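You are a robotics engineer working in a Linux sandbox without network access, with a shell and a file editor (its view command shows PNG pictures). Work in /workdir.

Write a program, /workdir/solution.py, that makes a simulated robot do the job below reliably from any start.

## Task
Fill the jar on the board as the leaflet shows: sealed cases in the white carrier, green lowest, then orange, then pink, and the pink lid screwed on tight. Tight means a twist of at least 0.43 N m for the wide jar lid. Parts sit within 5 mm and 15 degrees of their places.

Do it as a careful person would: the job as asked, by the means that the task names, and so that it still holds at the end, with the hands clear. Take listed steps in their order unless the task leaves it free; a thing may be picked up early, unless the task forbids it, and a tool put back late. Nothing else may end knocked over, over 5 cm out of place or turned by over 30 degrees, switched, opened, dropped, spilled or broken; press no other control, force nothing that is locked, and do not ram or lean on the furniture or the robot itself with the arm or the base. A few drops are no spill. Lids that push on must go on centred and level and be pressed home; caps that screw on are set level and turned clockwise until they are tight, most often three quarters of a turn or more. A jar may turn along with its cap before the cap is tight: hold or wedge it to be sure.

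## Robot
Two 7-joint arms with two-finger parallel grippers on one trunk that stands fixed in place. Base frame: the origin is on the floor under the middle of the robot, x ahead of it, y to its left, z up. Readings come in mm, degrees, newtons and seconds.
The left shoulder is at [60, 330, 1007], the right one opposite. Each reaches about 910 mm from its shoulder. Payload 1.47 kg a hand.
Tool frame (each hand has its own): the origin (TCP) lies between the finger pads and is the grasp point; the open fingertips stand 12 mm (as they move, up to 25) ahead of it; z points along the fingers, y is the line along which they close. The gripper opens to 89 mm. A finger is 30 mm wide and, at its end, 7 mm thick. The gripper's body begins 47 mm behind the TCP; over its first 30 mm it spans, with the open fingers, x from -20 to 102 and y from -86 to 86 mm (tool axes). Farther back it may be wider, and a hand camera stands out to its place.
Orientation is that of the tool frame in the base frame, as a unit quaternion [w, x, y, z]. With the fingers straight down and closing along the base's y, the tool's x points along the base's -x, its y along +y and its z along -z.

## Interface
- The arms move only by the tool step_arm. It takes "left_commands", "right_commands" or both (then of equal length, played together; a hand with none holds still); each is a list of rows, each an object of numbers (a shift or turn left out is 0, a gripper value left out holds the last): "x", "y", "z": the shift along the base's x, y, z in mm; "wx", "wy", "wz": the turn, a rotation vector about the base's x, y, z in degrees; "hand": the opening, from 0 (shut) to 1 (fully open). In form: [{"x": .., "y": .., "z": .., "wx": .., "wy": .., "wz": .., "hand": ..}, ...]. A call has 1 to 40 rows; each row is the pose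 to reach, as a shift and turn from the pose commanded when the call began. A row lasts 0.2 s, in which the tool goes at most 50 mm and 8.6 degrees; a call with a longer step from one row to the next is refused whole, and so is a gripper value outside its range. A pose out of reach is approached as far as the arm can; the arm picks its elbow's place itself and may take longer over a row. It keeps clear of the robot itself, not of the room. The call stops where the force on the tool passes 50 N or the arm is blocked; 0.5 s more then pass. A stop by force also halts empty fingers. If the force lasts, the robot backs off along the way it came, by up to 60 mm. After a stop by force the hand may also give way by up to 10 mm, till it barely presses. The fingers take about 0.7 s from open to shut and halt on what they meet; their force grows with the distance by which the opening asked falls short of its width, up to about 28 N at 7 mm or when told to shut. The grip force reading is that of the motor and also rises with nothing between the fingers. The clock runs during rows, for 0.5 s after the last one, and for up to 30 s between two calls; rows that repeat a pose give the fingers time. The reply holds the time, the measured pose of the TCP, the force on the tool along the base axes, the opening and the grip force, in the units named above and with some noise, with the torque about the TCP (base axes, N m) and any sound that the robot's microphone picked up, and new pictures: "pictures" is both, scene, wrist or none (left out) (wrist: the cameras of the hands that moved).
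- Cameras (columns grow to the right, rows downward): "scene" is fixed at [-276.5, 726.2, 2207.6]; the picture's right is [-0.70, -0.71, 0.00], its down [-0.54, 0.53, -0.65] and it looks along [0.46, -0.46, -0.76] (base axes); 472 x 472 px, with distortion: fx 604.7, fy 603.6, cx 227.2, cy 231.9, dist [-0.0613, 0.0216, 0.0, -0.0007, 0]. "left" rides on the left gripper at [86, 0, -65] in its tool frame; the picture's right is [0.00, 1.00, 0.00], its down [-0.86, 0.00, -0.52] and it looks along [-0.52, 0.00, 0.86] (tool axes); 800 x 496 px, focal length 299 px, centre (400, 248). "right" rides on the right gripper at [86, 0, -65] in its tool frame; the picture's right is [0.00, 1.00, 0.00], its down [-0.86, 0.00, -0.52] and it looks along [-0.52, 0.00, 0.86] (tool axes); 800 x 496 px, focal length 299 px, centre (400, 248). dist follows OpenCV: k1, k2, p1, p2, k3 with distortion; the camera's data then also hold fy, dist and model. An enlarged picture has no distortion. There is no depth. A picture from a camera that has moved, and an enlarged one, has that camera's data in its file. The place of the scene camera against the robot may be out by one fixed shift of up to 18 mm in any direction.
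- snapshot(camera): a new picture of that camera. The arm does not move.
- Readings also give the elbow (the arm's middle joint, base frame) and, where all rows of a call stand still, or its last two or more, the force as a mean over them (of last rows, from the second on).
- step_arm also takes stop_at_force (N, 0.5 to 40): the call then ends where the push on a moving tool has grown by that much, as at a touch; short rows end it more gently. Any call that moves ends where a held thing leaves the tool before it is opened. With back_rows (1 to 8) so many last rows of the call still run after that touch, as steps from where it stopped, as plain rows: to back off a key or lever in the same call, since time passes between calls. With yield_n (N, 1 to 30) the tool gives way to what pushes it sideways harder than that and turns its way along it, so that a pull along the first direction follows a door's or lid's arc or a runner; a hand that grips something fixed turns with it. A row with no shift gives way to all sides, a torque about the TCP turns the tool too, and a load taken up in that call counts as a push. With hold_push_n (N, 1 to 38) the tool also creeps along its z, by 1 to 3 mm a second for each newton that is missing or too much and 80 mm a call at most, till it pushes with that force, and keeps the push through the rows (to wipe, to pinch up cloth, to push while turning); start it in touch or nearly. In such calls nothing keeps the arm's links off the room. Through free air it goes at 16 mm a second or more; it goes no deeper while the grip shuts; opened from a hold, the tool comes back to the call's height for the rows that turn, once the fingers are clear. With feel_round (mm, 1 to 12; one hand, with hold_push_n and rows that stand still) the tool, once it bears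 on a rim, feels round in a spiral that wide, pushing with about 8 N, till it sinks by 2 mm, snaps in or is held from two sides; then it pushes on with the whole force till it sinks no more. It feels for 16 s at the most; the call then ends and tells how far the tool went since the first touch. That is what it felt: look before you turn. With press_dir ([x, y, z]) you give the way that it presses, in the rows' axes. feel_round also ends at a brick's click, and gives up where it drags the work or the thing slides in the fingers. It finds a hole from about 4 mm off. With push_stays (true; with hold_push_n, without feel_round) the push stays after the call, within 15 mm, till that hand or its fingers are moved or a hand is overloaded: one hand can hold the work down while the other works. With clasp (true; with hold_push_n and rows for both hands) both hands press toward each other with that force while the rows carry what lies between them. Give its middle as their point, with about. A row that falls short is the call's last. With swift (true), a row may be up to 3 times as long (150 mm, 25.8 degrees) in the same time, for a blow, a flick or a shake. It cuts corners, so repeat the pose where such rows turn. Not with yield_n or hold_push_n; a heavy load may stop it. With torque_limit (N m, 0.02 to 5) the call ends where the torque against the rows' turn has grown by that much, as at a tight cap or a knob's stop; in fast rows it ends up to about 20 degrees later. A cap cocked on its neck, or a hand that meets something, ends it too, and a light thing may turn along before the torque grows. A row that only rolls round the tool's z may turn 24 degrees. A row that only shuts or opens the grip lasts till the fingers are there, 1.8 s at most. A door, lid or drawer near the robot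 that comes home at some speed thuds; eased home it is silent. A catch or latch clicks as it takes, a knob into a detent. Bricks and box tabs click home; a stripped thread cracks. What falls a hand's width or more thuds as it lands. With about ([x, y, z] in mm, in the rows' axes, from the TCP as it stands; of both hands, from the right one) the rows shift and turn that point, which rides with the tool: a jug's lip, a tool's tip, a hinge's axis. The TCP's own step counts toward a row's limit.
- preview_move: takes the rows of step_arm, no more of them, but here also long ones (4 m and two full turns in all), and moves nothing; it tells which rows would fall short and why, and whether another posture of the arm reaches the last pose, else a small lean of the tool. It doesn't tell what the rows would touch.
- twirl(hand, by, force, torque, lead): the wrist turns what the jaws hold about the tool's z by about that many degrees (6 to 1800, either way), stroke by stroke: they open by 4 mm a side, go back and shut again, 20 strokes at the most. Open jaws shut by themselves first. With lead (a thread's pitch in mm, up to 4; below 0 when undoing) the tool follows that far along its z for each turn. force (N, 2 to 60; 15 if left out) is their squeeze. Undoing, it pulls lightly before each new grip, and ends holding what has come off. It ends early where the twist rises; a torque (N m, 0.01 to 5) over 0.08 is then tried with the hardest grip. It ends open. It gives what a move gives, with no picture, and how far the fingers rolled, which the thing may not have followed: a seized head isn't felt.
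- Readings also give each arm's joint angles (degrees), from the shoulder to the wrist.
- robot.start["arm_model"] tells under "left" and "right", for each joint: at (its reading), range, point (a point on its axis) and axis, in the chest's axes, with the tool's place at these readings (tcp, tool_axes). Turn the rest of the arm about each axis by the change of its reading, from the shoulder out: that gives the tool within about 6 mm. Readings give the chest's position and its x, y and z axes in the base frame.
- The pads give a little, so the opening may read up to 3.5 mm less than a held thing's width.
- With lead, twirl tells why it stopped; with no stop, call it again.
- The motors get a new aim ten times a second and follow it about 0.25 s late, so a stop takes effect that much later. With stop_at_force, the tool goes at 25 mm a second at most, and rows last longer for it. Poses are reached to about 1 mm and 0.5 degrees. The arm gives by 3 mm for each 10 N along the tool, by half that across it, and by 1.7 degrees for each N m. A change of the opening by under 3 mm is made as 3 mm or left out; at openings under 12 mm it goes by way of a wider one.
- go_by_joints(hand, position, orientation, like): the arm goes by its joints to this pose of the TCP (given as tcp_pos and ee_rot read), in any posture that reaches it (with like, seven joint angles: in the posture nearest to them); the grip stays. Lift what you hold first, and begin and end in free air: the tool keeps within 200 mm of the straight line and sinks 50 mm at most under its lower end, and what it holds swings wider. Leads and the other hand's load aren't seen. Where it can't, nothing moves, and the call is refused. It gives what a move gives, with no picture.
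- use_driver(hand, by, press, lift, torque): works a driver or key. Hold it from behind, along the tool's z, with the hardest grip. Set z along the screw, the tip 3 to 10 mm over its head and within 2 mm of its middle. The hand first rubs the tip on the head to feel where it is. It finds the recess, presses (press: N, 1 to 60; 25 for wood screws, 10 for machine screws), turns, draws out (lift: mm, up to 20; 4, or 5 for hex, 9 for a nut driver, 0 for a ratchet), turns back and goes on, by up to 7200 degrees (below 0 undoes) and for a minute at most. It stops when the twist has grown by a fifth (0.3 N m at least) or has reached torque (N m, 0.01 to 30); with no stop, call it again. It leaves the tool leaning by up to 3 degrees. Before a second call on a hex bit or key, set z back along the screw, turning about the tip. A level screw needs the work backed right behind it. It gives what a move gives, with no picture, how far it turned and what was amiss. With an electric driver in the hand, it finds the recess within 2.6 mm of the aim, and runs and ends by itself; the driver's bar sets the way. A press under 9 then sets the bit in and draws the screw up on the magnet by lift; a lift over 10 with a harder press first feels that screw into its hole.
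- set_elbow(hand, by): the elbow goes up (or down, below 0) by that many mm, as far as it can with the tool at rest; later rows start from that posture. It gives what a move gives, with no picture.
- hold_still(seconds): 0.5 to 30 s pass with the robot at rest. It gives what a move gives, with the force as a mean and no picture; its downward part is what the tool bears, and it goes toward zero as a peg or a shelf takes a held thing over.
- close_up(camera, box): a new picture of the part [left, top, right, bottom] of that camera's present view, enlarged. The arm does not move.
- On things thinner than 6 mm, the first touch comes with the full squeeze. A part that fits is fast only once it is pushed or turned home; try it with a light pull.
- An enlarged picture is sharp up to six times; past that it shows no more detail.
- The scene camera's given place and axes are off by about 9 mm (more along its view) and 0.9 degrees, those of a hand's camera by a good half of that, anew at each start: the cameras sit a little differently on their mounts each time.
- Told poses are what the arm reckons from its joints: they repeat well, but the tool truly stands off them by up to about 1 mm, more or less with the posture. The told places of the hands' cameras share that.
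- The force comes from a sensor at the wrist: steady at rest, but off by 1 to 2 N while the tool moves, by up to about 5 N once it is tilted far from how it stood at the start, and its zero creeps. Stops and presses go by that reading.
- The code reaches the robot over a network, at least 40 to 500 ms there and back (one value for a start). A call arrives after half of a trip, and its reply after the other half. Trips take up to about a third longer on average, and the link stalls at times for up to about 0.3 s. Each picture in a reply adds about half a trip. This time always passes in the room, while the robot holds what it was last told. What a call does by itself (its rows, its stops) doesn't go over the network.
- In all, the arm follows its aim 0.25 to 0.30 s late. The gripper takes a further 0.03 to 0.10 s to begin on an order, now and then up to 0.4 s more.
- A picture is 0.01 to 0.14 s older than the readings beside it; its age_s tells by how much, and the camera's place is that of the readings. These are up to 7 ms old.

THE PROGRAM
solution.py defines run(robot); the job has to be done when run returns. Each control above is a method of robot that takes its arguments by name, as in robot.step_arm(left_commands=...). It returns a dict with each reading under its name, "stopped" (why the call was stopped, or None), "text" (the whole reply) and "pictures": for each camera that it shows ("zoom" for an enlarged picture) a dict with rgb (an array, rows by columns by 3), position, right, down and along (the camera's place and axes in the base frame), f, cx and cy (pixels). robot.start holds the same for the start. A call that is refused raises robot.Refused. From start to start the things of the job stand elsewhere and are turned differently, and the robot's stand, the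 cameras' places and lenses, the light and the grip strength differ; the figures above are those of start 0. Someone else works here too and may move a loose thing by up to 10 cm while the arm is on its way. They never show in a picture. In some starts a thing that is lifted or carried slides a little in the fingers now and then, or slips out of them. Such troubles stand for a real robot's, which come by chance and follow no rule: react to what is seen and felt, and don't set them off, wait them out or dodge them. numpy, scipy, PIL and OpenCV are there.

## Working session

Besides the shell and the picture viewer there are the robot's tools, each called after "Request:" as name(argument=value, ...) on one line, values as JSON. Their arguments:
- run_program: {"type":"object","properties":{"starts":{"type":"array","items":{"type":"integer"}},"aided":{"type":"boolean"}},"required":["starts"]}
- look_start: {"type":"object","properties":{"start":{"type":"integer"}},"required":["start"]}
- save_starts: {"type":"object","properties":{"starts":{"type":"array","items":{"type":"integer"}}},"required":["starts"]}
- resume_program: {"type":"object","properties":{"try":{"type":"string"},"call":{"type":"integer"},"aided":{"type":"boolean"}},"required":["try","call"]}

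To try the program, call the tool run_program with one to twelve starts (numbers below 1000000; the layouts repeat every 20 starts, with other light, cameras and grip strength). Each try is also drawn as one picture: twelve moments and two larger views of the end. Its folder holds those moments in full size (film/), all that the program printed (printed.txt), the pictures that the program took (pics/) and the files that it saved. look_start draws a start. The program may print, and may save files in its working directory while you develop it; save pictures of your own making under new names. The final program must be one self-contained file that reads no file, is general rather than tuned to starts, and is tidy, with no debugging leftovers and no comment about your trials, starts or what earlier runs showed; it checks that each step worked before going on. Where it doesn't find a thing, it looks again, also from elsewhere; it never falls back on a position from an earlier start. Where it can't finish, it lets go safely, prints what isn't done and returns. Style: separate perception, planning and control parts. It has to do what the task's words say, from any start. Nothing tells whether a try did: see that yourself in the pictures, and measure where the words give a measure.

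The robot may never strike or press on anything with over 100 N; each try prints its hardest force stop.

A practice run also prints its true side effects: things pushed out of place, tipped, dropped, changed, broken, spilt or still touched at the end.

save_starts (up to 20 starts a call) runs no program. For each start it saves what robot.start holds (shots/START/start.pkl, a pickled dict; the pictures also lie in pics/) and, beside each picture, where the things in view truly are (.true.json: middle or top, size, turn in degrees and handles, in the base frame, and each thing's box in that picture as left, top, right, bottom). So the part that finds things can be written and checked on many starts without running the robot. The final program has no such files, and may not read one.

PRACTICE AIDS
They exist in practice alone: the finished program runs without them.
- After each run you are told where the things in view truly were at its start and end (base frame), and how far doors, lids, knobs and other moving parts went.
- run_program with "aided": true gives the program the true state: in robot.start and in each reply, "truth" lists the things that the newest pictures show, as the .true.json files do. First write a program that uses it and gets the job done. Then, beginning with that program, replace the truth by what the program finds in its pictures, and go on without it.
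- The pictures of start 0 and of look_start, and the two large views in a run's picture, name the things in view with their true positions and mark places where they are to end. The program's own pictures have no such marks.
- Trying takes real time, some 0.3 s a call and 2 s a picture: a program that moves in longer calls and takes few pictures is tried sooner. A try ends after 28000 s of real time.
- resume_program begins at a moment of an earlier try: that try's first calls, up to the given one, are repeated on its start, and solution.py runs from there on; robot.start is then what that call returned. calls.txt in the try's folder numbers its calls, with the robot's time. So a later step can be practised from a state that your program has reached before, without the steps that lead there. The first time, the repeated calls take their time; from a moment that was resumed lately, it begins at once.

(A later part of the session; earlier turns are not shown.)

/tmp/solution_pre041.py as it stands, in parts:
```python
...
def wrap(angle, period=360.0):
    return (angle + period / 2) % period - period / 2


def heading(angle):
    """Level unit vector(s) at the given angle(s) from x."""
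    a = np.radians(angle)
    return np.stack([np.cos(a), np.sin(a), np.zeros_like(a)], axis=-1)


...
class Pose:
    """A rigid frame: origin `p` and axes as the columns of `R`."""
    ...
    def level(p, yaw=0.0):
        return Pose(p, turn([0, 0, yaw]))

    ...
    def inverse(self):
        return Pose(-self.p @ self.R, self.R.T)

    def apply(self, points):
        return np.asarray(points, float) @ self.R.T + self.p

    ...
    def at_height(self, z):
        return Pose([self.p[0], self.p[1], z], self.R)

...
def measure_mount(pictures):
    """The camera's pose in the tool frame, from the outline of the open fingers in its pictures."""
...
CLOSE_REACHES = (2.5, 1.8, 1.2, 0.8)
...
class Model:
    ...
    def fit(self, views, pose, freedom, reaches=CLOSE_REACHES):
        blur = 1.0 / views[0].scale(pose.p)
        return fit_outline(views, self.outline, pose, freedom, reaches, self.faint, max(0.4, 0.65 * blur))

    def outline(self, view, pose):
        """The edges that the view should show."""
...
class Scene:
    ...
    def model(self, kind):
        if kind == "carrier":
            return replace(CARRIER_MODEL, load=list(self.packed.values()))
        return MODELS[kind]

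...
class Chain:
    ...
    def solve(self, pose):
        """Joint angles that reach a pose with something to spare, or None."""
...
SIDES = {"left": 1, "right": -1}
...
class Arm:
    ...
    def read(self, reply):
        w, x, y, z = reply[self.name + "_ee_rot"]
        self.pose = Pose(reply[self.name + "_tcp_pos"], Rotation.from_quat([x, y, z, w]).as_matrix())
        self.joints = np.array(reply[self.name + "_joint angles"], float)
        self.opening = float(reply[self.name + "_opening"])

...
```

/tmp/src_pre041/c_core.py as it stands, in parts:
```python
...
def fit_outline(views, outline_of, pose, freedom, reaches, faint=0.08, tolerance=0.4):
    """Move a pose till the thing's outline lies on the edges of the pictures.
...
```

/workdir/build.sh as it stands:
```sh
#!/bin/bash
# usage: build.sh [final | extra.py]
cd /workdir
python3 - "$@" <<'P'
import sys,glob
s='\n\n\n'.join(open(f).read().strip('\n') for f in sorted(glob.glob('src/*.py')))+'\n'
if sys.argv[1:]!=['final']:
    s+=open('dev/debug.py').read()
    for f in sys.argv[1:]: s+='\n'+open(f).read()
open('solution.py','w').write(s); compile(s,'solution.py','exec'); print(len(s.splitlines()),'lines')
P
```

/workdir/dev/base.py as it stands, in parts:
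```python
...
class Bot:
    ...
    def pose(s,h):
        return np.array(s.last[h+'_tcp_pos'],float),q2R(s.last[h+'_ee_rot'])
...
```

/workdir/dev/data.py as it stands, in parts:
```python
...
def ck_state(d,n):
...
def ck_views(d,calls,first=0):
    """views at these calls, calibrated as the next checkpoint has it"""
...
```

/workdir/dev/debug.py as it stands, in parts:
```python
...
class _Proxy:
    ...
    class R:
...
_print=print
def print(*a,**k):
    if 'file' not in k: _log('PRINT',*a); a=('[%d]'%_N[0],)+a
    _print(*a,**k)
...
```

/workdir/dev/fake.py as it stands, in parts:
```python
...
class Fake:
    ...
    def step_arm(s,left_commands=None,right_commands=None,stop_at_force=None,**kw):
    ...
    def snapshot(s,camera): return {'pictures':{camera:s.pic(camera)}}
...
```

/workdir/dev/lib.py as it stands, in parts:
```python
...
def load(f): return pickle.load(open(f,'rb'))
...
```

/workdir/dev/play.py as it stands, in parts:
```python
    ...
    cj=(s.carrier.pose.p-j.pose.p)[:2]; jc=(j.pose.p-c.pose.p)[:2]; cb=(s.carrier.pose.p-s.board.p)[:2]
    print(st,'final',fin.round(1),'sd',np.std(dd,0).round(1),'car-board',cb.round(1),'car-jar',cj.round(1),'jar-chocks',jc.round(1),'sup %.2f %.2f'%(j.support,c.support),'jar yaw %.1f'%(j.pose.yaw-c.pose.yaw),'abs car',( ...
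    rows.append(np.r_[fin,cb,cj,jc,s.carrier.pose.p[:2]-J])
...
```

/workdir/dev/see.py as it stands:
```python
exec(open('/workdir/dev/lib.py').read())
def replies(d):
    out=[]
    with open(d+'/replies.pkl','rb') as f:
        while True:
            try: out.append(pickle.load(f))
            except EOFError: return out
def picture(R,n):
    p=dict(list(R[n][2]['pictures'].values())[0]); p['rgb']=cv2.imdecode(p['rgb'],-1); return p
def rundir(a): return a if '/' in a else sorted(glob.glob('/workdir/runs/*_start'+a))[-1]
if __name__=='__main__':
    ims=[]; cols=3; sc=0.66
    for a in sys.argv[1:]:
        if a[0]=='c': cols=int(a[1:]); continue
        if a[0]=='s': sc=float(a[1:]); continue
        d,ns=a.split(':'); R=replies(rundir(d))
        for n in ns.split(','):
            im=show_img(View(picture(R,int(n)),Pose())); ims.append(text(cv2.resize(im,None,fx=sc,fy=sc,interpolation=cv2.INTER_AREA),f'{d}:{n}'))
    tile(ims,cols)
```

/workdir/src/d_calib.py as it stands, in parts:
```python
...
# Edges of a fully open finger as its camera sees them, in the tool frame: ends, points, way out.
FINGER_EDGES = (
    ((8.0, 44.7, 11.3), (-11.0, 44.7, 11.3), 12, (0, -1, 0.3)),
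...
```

```bash
cd /workdir; ./build.sh >/dev/null; python3 /tmp/rec.py; ./build.sh final; . /tmp/L.sh; L 040_start712 200 260 220; cat src/e_models.py
```

```text
703 A n9 jarB [ 0.5 -0.7] jarT [ 0. -1.] caseBias [ 0.6 -0.2] | [1.8 0.1] -0° j[1 0] 0| [0.8 0.1] -3° j[0 0] -2| [0.2 0.2] +2° j[0 0] 1| w 3.1>3.6 0.56
703 B n9 jarB [0.3 0.4] jarT [0. 0.] caseBias [0.5 0.6] | [0.2 1.1] -1° j[0 0] 2| [0.3 1.6] -5° j[0 1] -2| [-0.2  1. ] -1° j[0 0] 2| w 3.6>4.0 0.56
708 A n9 jarB [-0.   1.1] jarT [0. 1.] caseBias [-0.5  1.3] | [ 0. -1.] +0° j[0 0] 0| [-0.5 -0.8] -2° j[0 0] -2| [-1.  -0.8] +1° j[0 0] 0| w 5.0>5.0 0.56
708 B n9 jarB [-0.5  0.2] jarT [0. 0.] caseBias [-0.5  1.1] | [0.  1.3] -0° j[0 0] 2| [1.  1.5] -4° j[ 0 -1] -2| [-0.2  2. ] -2° j[-1  0] 0| w 5.2>2.9 0.56
710 B n9 jarB [0.6 0.1] jarT [0. 0.] caseBias [0.6 0.6] | [ 1.9 -0.3] +0° j[1 0] 0| [ 1.5 -0.9] -2° j[ 1 -1] -2| [ 1.1 -1.1] -2° j[0 0] -2| w 1.8>4.3 0.56
710 A n9 jarB [0.5 0.1] jarT [0. 0.] caseBias [0.2 0.8] | [0. 0.] +0° j[0 0] 2| [0.4 0.2] -5° j[0 0] -2| [ 0.5 -0.1] -4° j[0 0] -2| w 2.0>4.3 0.56
711 A n9 jarB [-0.4  1. ] jarT [0. 0.] caseBias [0.2 1. ] | [0.7 1.4] +0° j[0 1] 0| [0.2 1. ] -2° j[0 0] -2| [-0.3  1.6] -1° j[0 0] -1| w 3.0>4.2 0.54
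711 A n9 jarB [-0.5  0.4] jarT [0. 0.] caseBias [-0.2  1.2] | [0.7 0.1] -0° j[0 0] 2| [0.8 0.1] -5° j[0 0] -2| [ 1.1 -1.2] -4° j[ 0 -1] -1| w 3.0>4.3 0.56
711 B n9 jarB [-0.4  0.3] jarT [0. 0.] caseBias [0.  0.7] | [ 1.7 -0.1] +0° j[0 0] 2| [ 1.7 -0.2] -4° j[0 0] -2| [0.9 0.4] -3° j[0 0] -2| w 3.0>4.3 0.56
712 B n9 jarB [ 1.5 -1.2] jarT [-1.  0.] caseBias [ 1.6 -1.2] | [ 3.1 -1.1] +0° j[1 0] 0| [ 3.8 -0.8] -2° j[1 0] -2| [ 3.8 -1. ] -2° j[1 0] -1| w 3.1>3.5 0.56
712 A n9 jarB [ 1.6 -1.2] jarT [0. 0.] caseBias [ 1.4 -0.7] | [ 1.3 -1. ] -1° j[0 0] 2| [ 1.6 -1.1] -5° j[0 0] -2| [ 1.1 -0.7] -3° j[0 0] -1| w 3.6>4.6 0.56
713 B n9 jarB [ 0.8 -2.3] jarT [ 0. -1.] caseBias [ 1.  -1.3] | [ 1.  -0.3] +1° j[ 0 -1] 0| [ 0.6 -0.4] -2° j[ 0 -1] -2| [ 0.8 -0.4] +3° j[0 0] 2| w 3.2>5.0 0.56
713 A n9 jarB [-0.  -1.2] jarT [0. 0.] caseBias [ 0.  -0.2] | [0.2 0. ] -0° j[0 0] 2| [ 0.3 -0.1] -5° j[0 0] -2| [ 0.4 -1.7] -1° j[ 0 -1] 0| w 2.8>5.3 0.56
714 B n9 jarB [0.6 0.1] jarT [1. 0.] caseBias [ 0.3 -0.1] | [ 1.4 -1.7] +1° j[1 0] 0| [ 0.3 -2. ] -2° j[0 0] -2| [-0.1 -2. ] +2° j[0 0] 1| w 3.7>4.3 0.56
715 A n9 jarB [1.9 0. ] jarT [1. 0.] caseBias [0.8 0.3] | [ 1.1 -0.2] +0° j[1 0] 0| [ 0.1 -0.4] -2° j[0 0] -2| [ 0.  -0.1] -0° j[0 0] -1| w 2.7>3.6 0.56
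715 B n9 jarB [ 0.5 -1.1] jarT [0. 0.] caseBias [ 0.8 -1. ] | [0.  0.1] -0° j[0 0] 2| [ 0.3 -0.3] -5° j[0 0] -2| [0.1 0.1] +0° j[0 0] 2| w 3.2>3.6 0.56
716 B n9 jarB [ 1.8 -0.2] jarT [1. 0.] caseBias [1.7 0. ] | [ 1.1 -0.8] +0° j[1 0] 0| [ 1.8 -1.3] -2° j[ 2 -1] -2| [ 1.1 -0.6] -2° j[0 0] -2| w 2.1>4.0 0.56
716 A n9 jarB [ 1.3 -0.4] jarT [0. 0.] caseBias [1.5 0.3] | [1.3 0.1] -1° j[0 0] 2| [0.8 0.1] -6° j[0 0] -2| [1.  0.4] -3° j[0 0] -1| w 2.9>5.0 0.56
2337 lines
[201 322.9] l step [ 483. -174.4 925.9] err [-0.6 0.2 -0.1 -0.2 0.1 -0. ] open 46.1 F [0.1, 0.2, -0.4]  
[202 322.9] spot lid sup 0.47 [ 485.2 -175.8 761.8] yaw -0.0 tilt 0.5 rested [ 485.7 -176.1 760.2] 
[202 322.9] fit ['lid'] sup 0.47 [ 485.2 -175.8 761.7] yaw 1.0 tilt 0.5 moved [ 1.6 -1.2 1.7 -0.3 0.4 1. ]
[202 322.9] plan knob_move 0.3s ('left', 'lid', '[ 485.7 -176.1 760.2] yaw 1.0 tilt 0.0', 'grip', 'w 28 slant 0 tip [ 0. 0. 25.]', 'bay', None, 'goal', '[488.4 8.6 849. ] yaw 29.8 tilt 0.0')
[204 325.2] l step [ 486.1 -176.6 840.2] err [ 0.4 -0.5 0.2 -0.2 0.2 0.1] open 46.1 F [0.3, -0.1, 0.0]  
[205 325.2] fit ['lid'] sup 0.03 [ 486.5 -175.9 760.7] yaw 1.0 tilt 1.3 moved [ 0.7 0.2 0.5 -0.9 -1. 0. ]
[205 325.2] PRINT Trouble: the lid is no longer where it was seen.
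[205 325.2] ===== recover
[207 327.4] l step [ 485.8 -176. 925.4] err [ 0.1 0.1 0.2 -0.1 0. 0.1] open 46.1 F [0.2, 0.0, -0.2]  
[209 331.8] l step [488.7 8.2 972.9] err [ 0.3 -0.4 -0.3 0. 0.1 0. ] open 34.0 F [0.3, -0.1, -0.2]  
[210 331.8] find_carrier_in_jar sup 0.51 [0.1 0.7 4.2] yaw -59.9 tilt 0.0
[210 331.8] find_lid_on_jar sup 0.25 [-6.7 -2.7 85.3] yaw 0.0 tilt 7.9
[210 331.8] BAYS 9 p0: 0° 0.7 -0.6 z0.2 t1 s0.66 l0.68 | p1: 0° 0.4 1.3 z0.5 t1 s0.73 l0.68 | p2: 0° 0.0 0.8 z0.0 t1 s0.71 l0.71
[210 331.8] fit_jar sup 0.47 [488.5 8.8 759.9] yaw -0.2 tilt 0.0
[210 331.8] CARRIER [-0.5 0.3 0.5] yaw 0.1 tilt 0.0 worst 2.8 best 2.0 
[214 340.0] l step [ 438.4 138.9 1010.1] err [-0.5 -0. 0.2 0. -0.2 -0.1] open 88.4 F [0.2, -0.1, -0.2]  
[215 340.0] measure_mount sup 0.77 [-4. 6.1 -6.5] yaw 0.4 tilt 0.2
[215 340.0] spot lid sup 0.67 [ 431.2 -129.5 761.7] yaw -0.0 tilt 0.4 rested [ 431.5 -130.9 759.9] 
[215 340.0] plan knob_move 0.2s ('left', 'lid', '[ 431.5 -130.9 759.9] yaw -0.0 tilt 0.0', 'grip', 'w 28 slant 0 tip [ 0. 0. 25.]', 'bay', None, 'goal', '[488.5 8.8 848.7] yaw 29.8 tilt 0.0')
[217 346.2] l step [ 431.2 -130.8 925.8] err [-0.3 0.1 0. -0. -0.1 -0.3] open 46.4 F [0.3, 0.0, -0.2]  
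[218 346.2] spot lid sup 0.57 [ 430.4 -131. 761.5] yaw -0.0 tilt 0.5 rested [ 431. -131.3 759.9] 
[218 346.2] fit ['lid'] sup 0.57 [ 430.5 -131. 761.4] yaw -0.0 tilt 0.6 moved [-1.1 -0.1 1.5 -0.5 -0.2 -0. ]
[218 346.2] plan knob_move 0.2s ('left', 'lid', '[ 431. -131.3 759.9] yaw -0.0 tilt 0.0', 'grip', 'w 28 slant 0 tip [ 0. 0. 25.]', 'bay', None, 'goal', '[488.5 8.8 848.7] yaw 29.8 tilt 0.0')
[220 348.5] l step [ 431.4 -131.5 840. ] err [ 0.4 -0.2 0.2 -0. -0.1 -0.3] open 46.4 F [0.1, 0.0, 0.1]  
[221 348.5] fit ['lid'] sup 0.57 [ 430.1 -130.8 761.1] yaw 0.2 tilt 0.6 moved [-0.8 0.4 1.2 -0.2 -0.6 0.2]
[222 349.8] l step [ 429.7 -130.5 829.5] err [-0.4 0.3 0.6 -0. -0.1 0.1] open 46.4 F [0.0, -0.1, -0.3]  
[223 351.3] l step touch [ 430. -130.8 811.3] err [-0.1 0. 0.4 -0. -0.1 0.1] open 46.4 F [0.2, -0.1, -0.3]  
[224 352.6] l step [ 429.9 -130.8 811.4] err [-0.2 0. 0.5 0.1 -0.1 0.1] open 27.5 F [0.2, 0.1, -0.2]  
[225 354.5] l step [ 430.8 -130.9 925.8] err [-0.2 0.4 0. -0. -0.1 0.4] open 27.5 F [0.3, 0.1, -1.2]  
[227 355.8] find_held sup 0.49 [ 0.2 -0. 50.6] yaw 4.1 tilt 179.9
[227 355.8] fit_jar sup 0.35 [488.4 9.1 759.9] yaw 0.0 tilt 0.0
[228 357.4] l step [488.6 9. 913.7] err [-0.2 -0.2 0.1 -0.1 -0.1 -0.1] open 27.5 F [0.1, 0.3, -0.5]  
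[229 359.1] l step touch [488.3 9. 900.5] err [-0.5 -0.2 9.1 0. -0.1 -0.3] open 27.5 F [-0.2, 0.3, 0.0]  stopped in row 5 (left hand): the force on the tool changed by as much 
[230 360.6] l step [489. 9.3 900.2] err [ 0.7 0.3 -0.3 0. 0. 0. ] open 46.4 F [0.2, 0.1, -0.4]  
[232 360.6] ROLL -143.1 21.900000000000006 220.0
[233 362.4] l step [489. 9.3 900.3] err [ 0.7 0.3 -0.2 0. 0. 0. ] open 27.5 F [0.3, 0.3, -0.3]  
[234 366.7] l step [489.1 10.4 900.3] err [0. 0. 0. 0. 0. 0.] open 27.5 F [-2.2, -2.6, 2.4]  
[235 367.6] l step [489.1 10.3 900.2] err [0. 0. 0. 0. 0. 0.] open 27.5 F [-2.2, -2.5, 2.1]  
[238 402.4] l twir [488. 9.2 898.2] err [0. 0. 0. 0. 0. 0.] open 41.2 F [0.2, 0.2, -0.3]  the twist at the wrist rose to the torque asked for fingers rolled: 206.0; strokes: 4; stopped: the twist at the wrist rose to the
[239 403.5] l step [488. 9.2 898.2] err [0. 0. 0. 0. 0. 0.] open 46.1 F [0.1, 0.1, -0.3]  
[242 403.5] find_lid_on_jar sup 0.53 [-0.8 -1. 86.2] yaw 0.0 tilt 0.2
[243 428.1] l twir [487.6 9.6 907.7] err [0. 0. 0. 0. 0. 0.] open 27.5 F [0.2, 0.3, -0.9]  it has come off its thread and is still held fingers rolled: -390.0; strokes: 3; stopped: it has come off its thread and is still
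[244 429.0] l step [487.5 9.6 907.5] err [-0.1 0. -0.2 0. 0. 0. ] open 27.5 F [0.1, 0.4, -1.0]  
[244 429.0] ===== recover
[246 430.4] l step [487.8 9.1 926.8] err [ 0.1 -0.5 0.1 0. 0. 0. ] open 27.5 F [0.0, 0.2, -0.9]  
[249 439.1] l step [365.5 -71.2 841. ] err [ 0.3 -0.2 0.4 0.1 -0.2 -0. ] open 27.5 F [0.1, 0.4, -0.6]  
[250 439.1] find_held sup 0.58 [ 0.6 0.3 52.9] yaw -140.5 tilt 179.2
[251 441.2] l step touch [365.5 -71. 820.8] err [-0.1 -0.1 -0.1 -0.1 0.1 -0.2] open 27.5 F [0.2, 0.1, -0.7]  
[252 442.6] l step touch [365.7 -70.4 813.8] err [ 0.1 0.5 2.4 -0. -0. -0.1] open 27.5 F [0.3, 0.1, 0.3]  stopped in row 2 (left hand): the force on the tool changed by as much 
[253 443.7] l step [365.6 -70.4 813.8] err [-0.1 0. 0. 0. 0. 0. ] open 46.1 F [0.2, 0.3, -0.1]  
[254 445.4] l step [364.9 -70.7 926.6] err [-0.2 0.3 -0.1 0. 0.1 0.1] open 46.1 F [0.1, 0.2, -0.7]  
[256 447.8] l step [488.4 9.1 972.9] err [-0. -0. 0. -0. -0.2 -0.1] open 34.4 F [0.0, 0.2, -0.3]  
[257 447.8] find_carrier_in_jar sup 0.50 [ 2.2 -0.8 4.2] yaw -57.9 tilt 0.0
[257 447.8] find_lid_on_jar sup 0.25 [-6.4 -3.3 85.7] yaw 0.0 tilt 8.1
[257 447.8] BAYS 9 p0: -0° -0.1 -1.3 z0.4 t1 s0.68 l0.68 | p1: -1° 0.7 0.1 z0.4 t0 s0.68 l0.68 | p2: -0° -1.2 0.0 z0.2 t2 s0.67 l0.72
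[257 447.8] fit_jar sup 0.44 [488.6 8.6 760.4] yaw 0.2 tilt 0.0
[257 447.8] CARRIER [ 1.2 1.6 -0.2] yaw 1.9 tilt 0.0 worst 3.7 best 2.0 off
[257 447.8] ===== centre_carrier
[259 460.4] fit ['carrier'] sup 0.58 [490.3 7.8 764.2] yaw -58.0 tilt 0.0 moved [-0.3 -0.5 0.1 -0. -0. -0.1]
# =====================================================================================
# Perception: how the parts look
# =====================================================================================

# Colour as (log red/green, log blue/green), less that of the board in the same light.
CHROMA = {"green": (-1.1, -0.3), "orange": (0.52, -0.72), "pink": (0.68, 0.6),
          "lid": (0.12, 0.35), "white": (-0.17, 0.27)}
TO_CHROMA = np.array([[1.0, -1.0, 0.0], [0.0, -1.0, 1.0]])


def away_from(colour):
    """The change of log colour at the edge of a thing of this colour, whatever the shade."""
    return -unit(np.array(CHROMA[colour]) @ TO_CHROMA)


def silhouette(solid, view, pose, spacing, contrast):
    pixels = view.project(pose.apply(solid.corners))
    ring = cv2.convexHull(pixels.astype(np.float32), returnPoints=False)[:, 0]
    ring = np.r_[ring, ring[:1]]
    run = np.r_[0, np.cumsum(np.linalg.norm(np.diff(pixels[ring], axis=0), axis=1))]
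    middle = solid.corners.mean(0)
    count = int(np.clip(run[-1] / (spacing * view.scale(pose.apply(middle))), 4, 200))
    at = (np.arange(count) + 0.5) * run[-1] / count
    k = np.clip(np.searchsorted(run, at) - 1, 0, len(ring) - 2)
    a, b = solid.corners[ring[k]], solid.corners[ring[k + 1]]
    points = a + (b - a) * ((at - run[k]) / (run[k + 1] - run[k] + 1e-9))[:, None]
    return Outline(points, unit(b - a), unit(points - middle), np.ones((count, 1)) * contrast)


def polygon(corners, count, contrast=ANY):
    """The sides of a flat polygon, short of its corners."""
    corners = np.asarray(corners, float)
    return joined(line(a + 0.15 * (b - a), b - 0.15 * (b - a), count, unit((a + b) / 2 - corners.mean(0)), contrast)
                  for a, b in zip(corners, np.roll(corners, 1, axis=0)))


# How far (mm) edges are sought, round by round, when a pose is known well, fairly and roughly.
CLOSE_REACHES = (2.5, 1.8, 1.2, 0.8)
FAIR_REACHES, WIDE_REACHES = (4, *CLOSE_REACHES), (6, 4, *CLOSE_REACHES)


@dataclass
class Model:
    """The look of a part: (solid, spacing, contrast) bodies and (outline, facing) marks on them."""
    bodies: list
    marks: list = field(default_factory=list)
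    faint: float = 0.04
    load: list = field(default_factory=list)  # poses of the cases that it carries

    def fit(self, views, pose, freedom, reaches=CLOSE_REACHES):
        blur = 1.0 / views[0].scale(pose.p)
        return fit_outline(views, self.outline, pose, freedom, reaches, self.faint, max(0.4, 0.65 * blur))

    def outline(self, view, pose):
        """The edges that the view should show."""
        eye = pose.local(view.camera.p)
        pieces = [silhouette(solid, view, pose, spacing, contrast) for solid, spacing, contrast in self.bodies]
        pieces += [mark[(unit(eye - mark.points) * facing).sum(1) > 0.25] for mark, facing in self.marks]
        outline = joined(pieces)
        if len(self.bodies) > 1:
            for solid, _, _ in self.bodies:
                outline = outline[~solid.hides(outline.points, eye, -0.3)]
        return outline[view.behind((CASE_BLOCK, pose * case) for case in self.load).sees(pose.apply(outline.points))]


SEAL_TOP = np.array([[5.9, -5.1, 9.1], [15.5, -5.1, 9.1], [15.5, 5.1, 9.1], [5.9, 5.1, 9.1]])
SEAL_SIDE = np.array([[17.2, -5.1, -5.8], [17.2, -5.1, 6.7], [17.2, 5.1, 6.7], [17.2, 5.1, -5.8]])


def case_model(colour):
    off_seal = unit(-away_from(colour) - 0.6 * BRIGHTER)
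    return Model([(CASE_BODY, 2.0, away_from(colour))],
                 [(polygon(SEAL_TOP, 5, off_seal), UP), (polygon(SEAL_SIDE, 3, off_seal), heading(0))], faint=0.06)


OFF_WHITE = unit(away_from("white") - 0.35 * BRIGHTER)
CARRIER_MODEL = Model(
    [(CARRIER_DISC, 5.0, OFF_WHITE), (CARRIER_POST, 4.0, ANY), (CARRIER_KNOB, 2.0, ANY)]
    + [(pin, 4.0, OFF_WHITE) for pin in CARRIER_PINS],
    [(polygon(CARRIER_POST.corners[3:], 5), UP)], faint=0.025)
LID_MODEL = Model([(LID_CAP, 4.0, away_from("lid"))])
MODELS = {"carrier": CARRIER_MODEL, "lid": LID_MODEL, **{colour: case_model(colour) for colour in LAYERS}}

BOARD_EDGES = polygon([[BOARD_X[i], BOARD_Y[j], 0] for i, j in ((0, 0), (1, 0), (1, 1), (0, 1))], 24,
                      unit([0.4, 0.4, -0.8]))
JAR_MODEL = Model([(JAR_FOOT, 5.0, away_from("white"))] + [(chock, 3.0, BRIGHTER) for chock in CHOCKS])


def jar_outline(view, pose):
    """Foot, chocks and those stretches of the rim that the thread does not cross."""
    eye = unit(pose.local(view.camera.p)[:2])
    outer = circle(JAR_MOUTH + 2, JAR_HEIGHT, 90, away_from("white"))
    inner = circle(JAR_MOUTH, JAR_HEIGHT, 90, -away_from("white"))
    rim = outer[outer.outward[:, :2] @ eye < -0.1] + inner[inner.outward[:, :2] @ eye > 0.7]
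    return Model(JAR_MODEL.bodies, [(rim, UP)]).outline(view, pose)
```

```bash
cd /workdir; sed -n '225,232p' runs/040_start712/calls.txt | cut -c1-200; cat > exp/lid3.py <<'E'
def _state(robot,label,r=None,J=np.array([487.,10.])):
    t=robot.snapshot(camera='scene')['truth']; t=t.get('things',t) if isinstance(t,dict) else t
    cs=[];s=''
    for x in t:
        q=np.array(x['centre'][:2])-J
        if x['name'] in ('case carrier','wide jar','wide jar lid') and np.linalg.norm(q)<20: s+=' %s %s z%d y%d t%d'%(x['name'][-3:],q.astype(int),x['centre'][2],x['yaw'],x['tilt'])
        if x['name']=='sealed case' and np.linalg.norm(q)<50: cs.append(q)
    _print(label,r and (r['left_tcp_pos'],r['left_ft_force']),len(cs),np.mean(cs,0),s)
def RESUME(robot):
    _state(robot,'start')
    r=robot.step_arm(left_commands=[dict(z=-2)]); _state(robot,'d',r)
    for i in range(15):
        r=robot.step_arm(left_commands=[dict(z=-0.5),dict(z=-1)]); _state(robot,'d',r)
        if r['left_ft_force'][2]>4: break
    r=robot.step_arm(left_commands=[dict(hand=0.52)]); _state(robot,'open',r)
E
./build.sh exp/lid3.py
```

```text
225 354.5 s step_arm
226 355.8 s go_by_joints
227 356.0 s close_up
228 357.4 s step_arm
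229 359.1 s step_arm
230 360.6 s step_arm
231 360.8 s snapshot
232 361.0 s snapshot
2520 lines
```

Request:
resume_program(try="040_start712", call=228, aided=true)

```text
start 712: the program ran to its end; ended at 379 s after 31 calls; force stops 0; side effects: none; picture: runs/041_start712/film.png
truly, at the start (base frame, mm): case carrier middle [355.0, 10.0, 805.0], turned -60.0 degrees; sealed case middle [544.0, 156.0, 770.0], turned -139.0 degrees; sealed case middle [354.0, 121.0, 770.0], turned -118.0 degrees; sealed case middle [449.0, -278.0, 767.0], turned -106.0 degrees; sealed case middle [458.0, 181.0, 770.0], turned -156.0 degrees; sealed case middle [427.0, 270.0, 770.0], turned 140.0 degrees; sealed case middle [282.0, -129.0, 766.0], turned 147.0 degrees; sealed case middle [314.0, 255.0, 770.0], turned 53.0 degrees; sealed case middle [419.0, 123.0, 770.0], turned 79.0 degrees; sealed case middle [558.0, 220.0, 770.0], turned -25.0 degrees; wide jar lid middle [485.0, -175.0, 782.0], turned -90.0 degrees; wide jar middle [487.0, 10.0, 810.0], turned -90.0 degrees; jar lid middle [655.0, -48.0, 859.0], turned -160.0 degrees; jar leaflet middle [670.0, -325.0, 883.0], turned -90.0 degrees; jar board middle [427.0, 10.0, 759.0], turned -90.0 degrees; case lid middle [603.0, 342.0, 769.0], turned to -0.0 degrees (shut 0.0, open 170.0)
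truly, at the end (base frame, mm): case carrier middle [489.0, 10.0, 809.0], turned 59.0 degrees; sealed case middle [501.0, -14.0, 778.0], turned 31.0 degrees; sealed case middle [504.0, 35.0, 778.0], turned 154.0 degrees; sealed case middle [462.0, 12.0, 778.0], turned -86.0 degrees; sealed case middle [502.0, 33.0, 796.0], turned 157.0 degrees; sealed case middle [503.0, -15.0, 796.0], turned 30.0 degrees; sealed case middle [462.0, 10.0, 796.0], turned -93.0 degrees; sealed case middle [503.0, 34.0, 813.0], turned 152.0 degrees; sealed case middle [502.0, -15.0, 813.0], turned 30.0 degrees; sealed case middle [463.0, 8.0, 813.0], turned -93.0 degrees; wide jar lid middle [488.0, 10.0, 871.0], turned -61.0 degrees; wide jar middle [488.0, 10.0, 810.0], turned -90.0 degrees; jar board middle [427.0, 10.0, 759.0], turned -90.0 degrees; jar lid middle [655.0, -48.0, 859.0], turned -160.0 degrees; knobbed jar middle [655.0, -48.0, 800.0], turned -160.0 degrees; case lid middle [744.0, -13.0, 784.0], turned to -0.0 degrees (shut 0.0, open 170.0)
truly, parts that move: case lid turns from 0 (shut) to 170 (open) degrees: -0 at the start, -0 to -0 on the way, -0 at the end; case lid turns from 0 (shut) to 170 (open) degrees: -0 at the start, -0 to -0 on the way, -0 at the end; case lid turns from 0 (shut) to 170 (open) degrees: -0 at the start, -0 to -0 on the way, -0 at the end; case lid turns from 0 (shut) to 170 (open) degrees: -0 at the start, -0 to -0 on the way, -0 at the end
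start None 9 [-0.2  1. ]  ier [0 0] z809 y60 t0 lid [ 2 -1] z884 y-60 t0 jar [-1  0] z810 y-90 t0
d ([488.2, 9.1, 911.2], [0.3, 0.0, -0.6]) 9 [-0.2  1. ]  ier [0 0] z809 y60 t0 lid [ 1 -1] z882 y-60 t0 jar [-1  0] z810 y-90 t0
d ([488.5, 8.9, 910.4], [0.1, 0.2, -0.7]) 9 [-0.2  1. ]  ier [0 0] z809 y60 t0 lid [ 1 -1] z881 y-60 t0 jar [-1  0] z810 y-90 t0
d ([488.5, 9.1, 909.1], [0.2, 0.0, -0.7]) 9 [-0.2  1. ]  ier [0 0] z809 y60 t0 lid [ 1 -1] z880 y-60 t0 jar [-1  0] z810 y-90 t0
d ([488.3, 8.9, 908.3], [-0.4, 0.3, -0.2]) 9 [-0.2  1. ]  ier [0 0] z809 y60 t0 lid [ 1 -1] z879 y-60 t0 jar [-1  0] z810 y-90 t0
d ([488.3, 8.9, 908.3], [-0.3, 0.0, -0.3]) 9 [-0.2  1. ]  ier [0 0] z809 y60 t0 lid [ 1 -1] z879 y-60 t0 jar [0 0] z810 y-90 t0
d ([488.2, 9.0, 907.8], [-0.4, 0.3, 1.1]) 9 [-0.2  1. ]  ier [0 0] z809 y60 t0 lid [ 1 -1] z878 y-60 t1 jar [0 0] z810 y-90 t0
d ([488.4, 8.9, 906.1], [0.0, 0.2, -0.6]) 9 [0.3 0.7]  ier [0 0] z809 y60 t0 lid [ 1 -1] z877 y-60 t1 jar [0 0] z810 y-90 t0
d ([488.6, 8.9, 904.9], [0.3, 0.1, -0.8]) 9 [0.3 0.7]  ier [0 0] z809 y60 t0 lid [ 1 -1] z876 y-60 t1 jar [0 0] z810 y-90 t0
d ([488.5, 9.0, 903.6], [0.2, 0.1, -0.8]) 9 [0.3 0.7]  ier [0 0] z809 y60 t0 lid [ 1 -1] z874 y-60 t1 jar [0 0] z810 y-90 t0
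d ([488.5, 9.0, 902.4], [0.3, 0.0, -0.6]) 9 [0.3 0.7]  ier [0 0] z809 y60 t0 lid [ 1 -1] z873 y-60 t1 jar [0 0] z810 y-90 t0
d ([488.5, 9.1, 901.4], [-0.2, 0.4, -0.7]) 9 [ 2.1 -0.2]  ier [2 0] z809 y60 t0 lid [ 1 -1] z872 y-60 t1 jar [1 0] z810 y-90 t0
d ([488.4, 8.9, 900.5], [-0.4, 0.4, -0.2]) 9 [ 2.  -0.6]  ier [2 0] z810 y60 t1 lid [ 1 -1] z871 y-60 t1 jar [ 1 -1] z810 y-90 t1
d ([488.3, 8.9, 900.4], [-1.0, 0.7, 1.6]) 9 [ 2.1 -0.6]  ier [2 0] z810 y60 t0 lid [ 1 -1] z871 y-60 t0 jar [ 1 -1] z810 y-90 t0
d ([488.4, 9.0, 900.4], [-1.9, 0.2, 4.1]) 9 [ 2.1 -0.6]  ier [2 0] z810 y60 t0 lid [ 1 -1] z871 y-61 t0 jar [ 1 -1] z810 y-90 t0
open ([488.3, 9.1, 900.2], [0.1, 0.2, -0.3]) 9 [ 2.1 -0.2]  ier [2 0] z809 y59 t0 lid [1 0] z871 y-61 t0 jar [1 0] z810 y-90 t0
calls 0 robot s 0.0 real s 60
```

```bash
cd /workdir; ./build.sh >/dev/null; cat > /tmp/rec2.py <<'E'
exec(open('/workdir/dev/lib.py').read())
np.set_printoptions(precision=1)
S=[]
def miss(r,frame):
    q,z,yaw=r[frame]; a=wrap(yaw+90,45) if frame=='wide jar' else wrap(yaw+60,120)
    out={}
    for (l,b),(e,y) in r['cases'].items():
        p=e+27.5*heading(180+120*b)[:2]
        out[l,b]=p-q-27.5*heading(180+120*b+a)[:2]
    return out
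for f in sorted(glob.glob('/workdir/runs/040_start*/recs.pkl')):
    cyc=[]
    for r in load(f):
        if 'before' in r['label']: cyc.append([r])
        else: cyc[-1].append(r)
    for c in cyc:
        if len(c)<4 or not all('wide jar' in r and 'case carrier' in r for r in c): continue
        row=[];s=f[-12:-9]+c[0]['label'][0]
        for r in c:
            j=miss(r,'wide jar'); k=miss(r,'case carrier')
            wj=max(map(np.linalg.norm,j.values())); wk=max(map(np.linalg.norm,k.values()))
            rel=r['case carrier'][0]-r['wide jar'][0]; ry=wrap(r['case carrier'][2]+60,120)-wrap(r['wide jar'][2]+90,45)
            row.append([wj,wk,np.sqrt(np.mean([v@v for v in j.values()])),np.sqrt(np.mean([v@v for v in k.values()])),np.linalg.norm(rel),abs(ry),max(abs(v[1]-wrap(r['wide jar'][2]+90,45)) for v in r['cases'].values())])
            s+=' | %.1f %.1f c%s %+d°'%(wj,wk,rel.astype(int),ry)
        S.append(row); print(s)
np.set_printoptions(precision=2)
print(np.mean(S,0))
E
python3 /tmp/rec2.py; ./build.sh final
```

```text
703A | 2.7 3.6 c[-1  0] -1° | 3.6 3.6 c[ 0 -1] +0° | 4.1 3.9 c[ 0 -1] +0° | 3.2 3.6 c[ 0 -1] +1°
703B | 3.8 4.4 c[ 0 -1] -2° | 3.8 4.4 c[0 0] -2° | 4.8 3.8 c[0 0] -3° | 3.8 4.4 c[0 0] -3°
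708A | 5.0 3.1 c[ 0 -2] +0° | 5.0 3.1 c[ 0 -2] +0° | 5.0 3.5 c[ 0 -2] -1° | 5.0 3.4 c[-1 -2] +0°
708B | 4.3 4.3 c[ 0 -1] -2° | 3.4 4.0 c[1 0] -2° | 2.5 3.7 c[0 0] -3° | 2.9 3.0 c[1 0] -2°
710B | 1.8 1.9 c[1 0] +0° | 2.7 1.8 c[1 0] +0° | 2.8 2.1 c[1 0] +0° | 3.4 2.4 c[ 1 -1] +1°
710A | 2.5 2.9 c[0 1] -2° | 2.5 2.9 c[0 1] -2° | 3.4 2.8 c[0 1] -3° | 3.4 2.4 c[0 0] -2°
711A | 3.0 3.4 c[-1  1] +0° | 3.4 3.2 c[-1  1] +0° | 3.4 2.9 c[-1  1] -1° | 4.3 2.5 c[-1  2] +0°
711A | 4.0 3.4 c[-1  0] -2° | 4.2 3.5 c[-1  0] -3° | 4.3 3.5 c[-1  0] -3° | 3.8 3.2 c[-1  0] -3°
711B | 4.0 3.1 c[-1  0] -3° | 4.2 3.4 c[0 0] -2° | 3.4 3.2 c[0 0] -3° | 3.4 3.7 c[0 0] -2°
712B | 3.1 3.5 c[1 0] +0° | 3.6 3.1 c[ 1 -1] +0° | 2.5 1.6 c[1 0] +0° | 3.5 3.0 c[ 1 -1] +0°
712A | 3.5 2.5 c[1 0] -1° | 4.3 2.5 c[ 2 -1] -2° | 4.4 2.4 c[ 2 -1] -2° | 4.1 2.2 c[ 2 -1] -2°
713B | 3.2 2.1 c[ 0 -1] -1° | 4.4 3.2 c[ 0 -1] -1° | 4.6 4.1 c[-1  0] -2° | 5.7 4.4 c[ 0 -1] -1°
713A | 3.5 3.1 c[-1  0] -2° | 3.9 3.6 c[-1  0] -2° | 4.1 3.4 c[-1  0] -3° | 5.3 5.4 c[-1  0] -1°
714B | 3.7 5.0 c[0 2] +0° | 5.1 5.0 c[1 1] +0° | 5.5 4.8 c[1 0] +0° | 4.8 4.1 c[1 0] +0°
715A | 2.7 3.2 c[0 1] +0° | 3.6 2.9 c[1 1] +1° | 3.6 3.2 c[1 1] +0° | 3.8 3.2 c[1 1] +1°
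715B | 3.3 2.9 c[1 1] -1° | 3.3 2.9 c[1 1] -1° | 4.1 3.3 c[1 1] -2° | 3.5 2.9 c[1 1] -1°
716B | 2.1 3.0 c[0 1] +0° | 2.5 2.5 c[0 0] +0° | 2.8 2.8 c[0 0] +0° | 3.6 2.7 c[1 0] +0°
716A | 3.3 2.0 c[-1 -1] -2° | 4.5 3.2 c[0 0] -3° | 4.1 3.4 c[-1  0] -3° | 4.6 3.7 c[0 0] -2°
[[3.31 3.19 2.13 1.82 1.18 1.06 4.61]
 [3.79 3.27 2.39 1.98 1.02 1.17 4.89]
 [3.85 3.23 2.55 2.07 0.97 1.61 4.67]
 [4.   3.34 2.59 2.01 1.08 1.22 4.83]]
2337 lines
```

```bash
cd /workdir; ./build.sh >/dev/null; cat src/c_core.py | sed -n 95,189p; cat > /tmp/bias4.py <<'E'
exec(open('/workdir/dev/data.py').read())
import collections, multiprocessing as mp
np.set_printoptions(precision=2)
rows=[r for r in pickle.load(open('/tmp/bias2.pkl','rb')) if r[3]=='carrier' and abs(r[4][2]-765)<2.5]
def work(st):
    d='/workdir/runs/040_start'+st; rs=[r for r in rows if r[0]==st]; out=[]
    cks=sorted(int(os.path.basename(f)[:-4]) for f in glob.glob(d+'/ck/*.pkl'))
    views,_=ck_views(d,[r[1] for r in rs])
    for r,v in zip(rs,views):
        t=[t for t in r[7] if t['name']=='case carrier']
        if not t: continue
        s,arms,_=ck_state(d,max(c for c in cks if c<r[1]))
        if not s.carrier: continue
        t=t[0]; true=Pose.level([*t['centre'][:2],765.0],s.carrier.pose.yaw)
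        full=s.model('carrier'); f=full.fit([v],Pose.level(r[4],true.yaw),(2.5,2.5,0.7,0,0,4)).pose
        o=full.outline(v,f); P=o.points; rad=np.linalg.norm(P[:,:2],axis=1)
        sel=dict(all=rad>-1,disc=(rad>49.9)&(P[:,2]<3.1),pins=(rad>40)&(P[:,2]>3.2),post=(rad<17)&(P[:,2]<56.9),top=(rad<17)&(abs(P[:,2]-57)<0.05),knob=(rad<9)&(P[:,2]>57.1))
        res={}
        for k,m in sel.items():
            if m.sum()>5:
                g=fit_outline([v],lambda view,pose:o[m],f.at_height(765.0),(2.5,2.5,0,0,0,0),CLOSE_REACHES,0.025,0.4)
                res[k]=(g.pose.p-true.p,g.support,m.sum())
        out.append((v.tool.R,len(s.packed),res))
    return out
with mp.Pool(4) as p: O=sum(p.map(work,sorted({r[0] for r in rows})),[])
for k in 'all disc pins post top knob'.split():
  for lo,hi in((0,3),(3,6),(6,10)):
    v=[(R,res[k]) for R,n,res in O if k in res and lo<=n<hi]
    if len(v)<5: continue
    A=np.concatenate([np.c_[R[:2,:2],np.eye(2)] for R,e in v]); y=np.concatenate([e[0][:2] for R,e in v])
    x=np.linalg.solve(A.T@A+0.5*np.eye(4),A.T@y)
    print(k,lo,len(v),'n %.0f sup %.2f'%(np.mean([e[2] for R,e in v]),np.mean([e[1] for R,e in v])),'tool',x[:2],'base',x[2:],'rms %.2f -> %.2f'%(np.sqrt((y**2).mean()*2),np.sqrt(((y-A@x)**2).mean()*2)))
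E
time python3 /tmp/bias4.py; ./build.sh final
```

```text
ANY = np.zeros(3)


def line(start, end, count, outward, contrast=ANY):
    points = np.linspace(np.array(start, float), np.array(end, float), count)
    same = np.ones((count, 1))
    return Outline(points, same * unit(points[-1] - points[0]), same * outward, same * contrast)


def circle(radius, z, count, contrast=ANY):
    angles = np.arange(count) * 360.0 / count
    return Outline(radius * heading(angles) + z * UP, heading(angles + 90), heading(angles),
                   np.ones((count, 1)) * contrast)


def joined(outlines):
    outlines = list(outlines)
    return sum(outlines[1:], outlines[0])


def project_outline(view, pose, outline):
    """Pixel places of an outline and its outward normals in the picture."""
    pixels = view.project(pose.apply(outline.points))
    along = unit(view.project(pose.apply(outline.points + 0.05 * outline.tangents)) - pixels)
    normals = np.stack([along[:, 1], -along[:, 0]], axis=1)
    out = view.project(pose.apply(outline.points + 0.05 * outline.outward)) - pixels
    return pixels, normals * np.where((normals * out).sum(1) < 0, -1, 1)[:, None]


def find_edges(view, pixels, normals, contrast, reach, width):
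    """For each point the offset (px) along its normal to the best edge, and that edge's strength."""
    spacing = max(0.5, reach / 16)
    offsets = span(reach + 6 * spacing, spacing)
    sideways = np.linspace(-width, width, 5)[:, None, None, None] * (normals[:, ::-1] * [1, -1])[:, None]
    places = pixels[:, None] + offsets[:, None] * normals[:, None] + sideways
    profiles = sample(view.smooth, places).mean(0) ** GAMMA
    slopes = ndimage.gaussian_filter1d(profiles, 1.4, axis=1, order=1, mode="nearest") * 3.5 / GAMMA
    slopes = (slopes / ndimage.gaussian_filter1d(profiles, 6.0 / spacing, axis=1, mode="nearest"))[:, 5:-5]
    offsets = offsets[5:-5]
    known = contrast.any(1)[:, None]
    strength = np.where(known, (slopes * contrast[:, None]).sum(2), np.linalg.norm(slopes, axis=2))
    peaks = (strength[:, 1:-1] >= strength[:, :-2]) & (strength[:, 1:-1] >= strength[:, 2:])
    nearness = np.exp(-0.8 * (offsets[1:-1] / reach) ** 2)
    best = np.argmax(np.where(peaks, strength[:, 1:-1] * nearness, -1), axis=1) + 1
    rows = np.arange(len(best))
    before, at, after = (strength[rows, best + k] for k in (-1, 0, 1))
    vertex = np.clip(0.5 * (after - before) / (2 * at - before - after + 1e-9), -0.5, 0.5)
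    return offsets[best] + vertex * spacing, np.where(peaks[rows, best - 1], np.maximum(at, 0), 0)


@dataclass
class Fit:
    pose: Pose
    support: float  # share of the outline that lies on an edge of the picture


def fit_outline(views, outline_of, pose, freedom, reaches, faint=0.08, tolerance=0.4):
    """Move a pose till the thing's outline lies on the edges of the pictures.

    outline_of(view, pose) gives the outline that a view should show. `freedom` holds the spread
    allowed for the shift and the turn about the first pose, `reaches` how far (mm) edges are sought
    in each round, and `faint` the strength below which an edge counts less.
    """
    first, support = pose, 0.0
    stiffness = np.r_[1 / np.maximum(np.array(freedom, float), 1e-3), 1 / 0.15] ** 2
    for reach in reaches:
        rows, misses, weights = [], [], []
        for view in views:
            outline = outline_of(view, pose)
            pixels, normals = project_outline(view, pose, outline)
            seen = view.shows(pixels, 3)
            if not seen.any():
                continue
            outline, pixels, normals = outline[seen], pixels[seen], normals[seen]
            scale = view.scale(pose.apply(outline.points.mean(0)))
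            offsets, strength = find_edges(view, pixels, normals, outline.contrast,
                                           max(reach * scale, 1.5), max(0.6 * scale, 1.0))
            columns = [((view.project(pose.stepped(step).apply(outline.points)) - pixels) * normals).sum(1)
                       for step in 0.01 * np.eye(6)]
            # The last column lets the whole outline swell a little, as blur makes it do.
            rows.append(np.c_[np.array(columns).T / (0.01 * scale), np.ones(len(pixels))])
            misses.append(offsets / scale)
            weights.append(strength ** 2 / (strength ** 2 + faint ** 2))
        if not rows:
            return Fit(pose, 0.0)
        rows, misses, weights = map(np.concatenate, (rows, misses, weights))
        strayed, step = np.r_[first.step_to(pose), 0], np.zeros(7)
        for width in (reach, reach / 2, reach / 3, reach / 4, reach / 4):
            width = max(width, tolerance / 2)
            w = weights / (1 + ((misses - rows @ step) / width) ** 2) ** 2 / (2 * width) ** 2
            step = np.linalg.solve(rows.T @ (rows * w[:, None]) + np.diag(stiffness),
                                   rows.T @ (w * misses) - stiffness * strayed)
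        pose = pose.stepped(step)
        support = float(np.mean(weights * np.exp(-0.5 * ((misses - rows @ step) / tolerance) ** 2)))
    return Fit(pose, support)
all 0 61 n 204 sup 0.62 tool [-0.75 -0.01] base [0.16 0.12] rms 1.21 -> 0.94
all 3 63 n 177 sup 0.62 tool [-0.77 -0.02] base [0.19 0.2 ] rms 1.26 -> 0.95
all 6 84 n 150 sup 0.62 tool [-0.68 -0.08] base [0.19 0.12] rms 1.23 -> 0.97
disc 0 61 n 50 sup 0.76 tool [-1.04 -0.01] base [0.31 0.21] rms 1.44 -> 0.95
disc 3 63 n 40 sup 0.75 tool [-1.11 -0.02] base [0.33 0.3 ] rms 1.53 -> 0.94
disc 6 84 n 38 sup 0.67 tool [-0.99 -0.08] base [0.36 0.28] rms 1.54 -> 1.02
pins 0 61 n 79 sup 0.55 tool [-0.59 -0.01] base [0.14 0.17] rms 1.07 -> 0.87
pins 3 63 n 71 sup 0.54 tool [-0.54 -0.02] base [0.19 0.16] rms 1.14 -> 0.97
pins 6 84 n 53 sup 0.56 tool [-0.48 -0.1 ] base [0.22 0.15] rms 1.14 -> 0.98
post 0 61 n 18 sup 0.85 tool [-0.63  0.02] base [0.13 0.16] rms 1.18 -> 0.99
post 3 61 n 10 sup 0.89 tool [-0.33  0.01] base [0.14 0.21] rms 1.01 -> 0.92
post 6 41 n 6 sup 0.80 tool [-0.4  -0.12] base [0.14 0.15] rms 1.22 -> 1.13
top 0 61 n 23 sup 0.83 tool [-0.71 -0.03] base [0.06 0.03] rms 1.18 -> 0.94
top 3 63 n 23 sup 0.87 tool [-0.7  -0.03] base [0.14 0.19] rms 1.23 -> 0.97
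top 6 84 n 23 sup 0.90 tool [-0.66 -0.11] base [0.15 0.13] rms 1.21 -> 0.98
knob 0 61 n 29 sup 0.67 tool [-0.7   0.03] base [0.16 0.15] rms 1.24 -> 1.01
knob 3 63 n 29 sup 0.66 tool [-0.65 -0.04] base [0.16 0.18] rms 1.27 -> 1.05
knob 6 84 n 28 sup 0.72 tool [-0.62 -0.07] base [0.21 0.06] rms 1.24 -> 1.02
2337 lines
real	0m31.390s
user	0m54.296s
sys	0m4.810s
```

```bash
cd /workdir; ./build.sh >/dev/null; cat > /tmp/bias5.py <<'E'
exec(open('/workdir/dev/data.py').read())
np.set_printoptions(precision=2)
OLD=FINGER_EDGES
NEW=(
    ((8.04, 44.7, 11.28), (-10.96, 44.7, 11.33), 12, (0, -1, 0.3)),
    ((-14.98, 44.53, 6.0), (-15.07, 44.52, -22.0), 16, (-0.3, -1, 0)),
    ((15.18, 51.85, 9.0), (15.155, 51.88, 1.6), 8, (0.3, 1, 0)),
    ((7.65, 58.4, -1.0), (7.6, 58.49, -17.5), 12, (0.3, 1, 0)),
    ((14.48, 48.0, 11.08), (14.48, 50.8, 11.08), 4, (1, 0, 1)),
)
g=measure_mount.__globals__
for d in sorted(glob.glob('/workdir/runs/040_start*'))[:6]:
    R=replies(d)
    for h in SIDES:
        ps=[picture(R,n) for n,(c,kw,r) in enumerate(R[:13]) if c=='snapshot' and kw['camera']==h]
        out=[]
        for E in (OLD,NEW):
            FINGER_EDGES=E
            for gg in (globals(),): gg['FINGER_EDGES']=E
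            out.append(measure_mount(ps))
        D=out[1].pose*out[0].pose.inverse()
        print(d[-3:],h,'%.2f %.2f'%(out[0].support,out[1].support),D.apply([0,0,0]),D.apply([0,0,160])-[0,0,160])
E
time python3 /tmp/bias5.py; ./build.sh final
```

```text
703 left 0.95 0.95 [-0. -0.  0.] [ 0.44  0.   -0.  ]
703 right 0.94 0.94 [-0. -0. -0.] [ 0.45  0.   -0.  ]
708 left 0.92 0.92 [-0.  0. -0.] [ 0.43 -0.   -0.  ]
708 right 0.92 0.92 [-0. -0. -0.] [ 0.45  0.   -0.  ]
709 left 0.92 0.92 [ 0.  0. -0.] [ 0.46 -0.   -0.  ]
709 right 0.92 0.92 [ 0.  0. -0.] [ 0.46 -0.   -0.  ]
710 left 0.95 0.95 [ 0.  0. -0.] [ 0.46 -0.   -0.  ]
710 right 0.93 0.93 [ 0. -0. -0.] [ 0.46  0.   -0.  ]
711 left 0.94 0.94 [ 0. -0. -0.] [ 0.44  0.   -0.  ]
711 right 0.91 0.91 [-0.  0. -0.] [ 0.45 -0.   -0.  ]
712 left 0.92 0.92 [-0. -0. -0.] [ 0.43  0.01 -0.  ]
712 right 0.92 0.92 [-0. -0. -0.] [ 0.45  0.   -0.  ]
2337 lines
real	0m20.684s
user	0m19.001s
sys	0m4.160s
```

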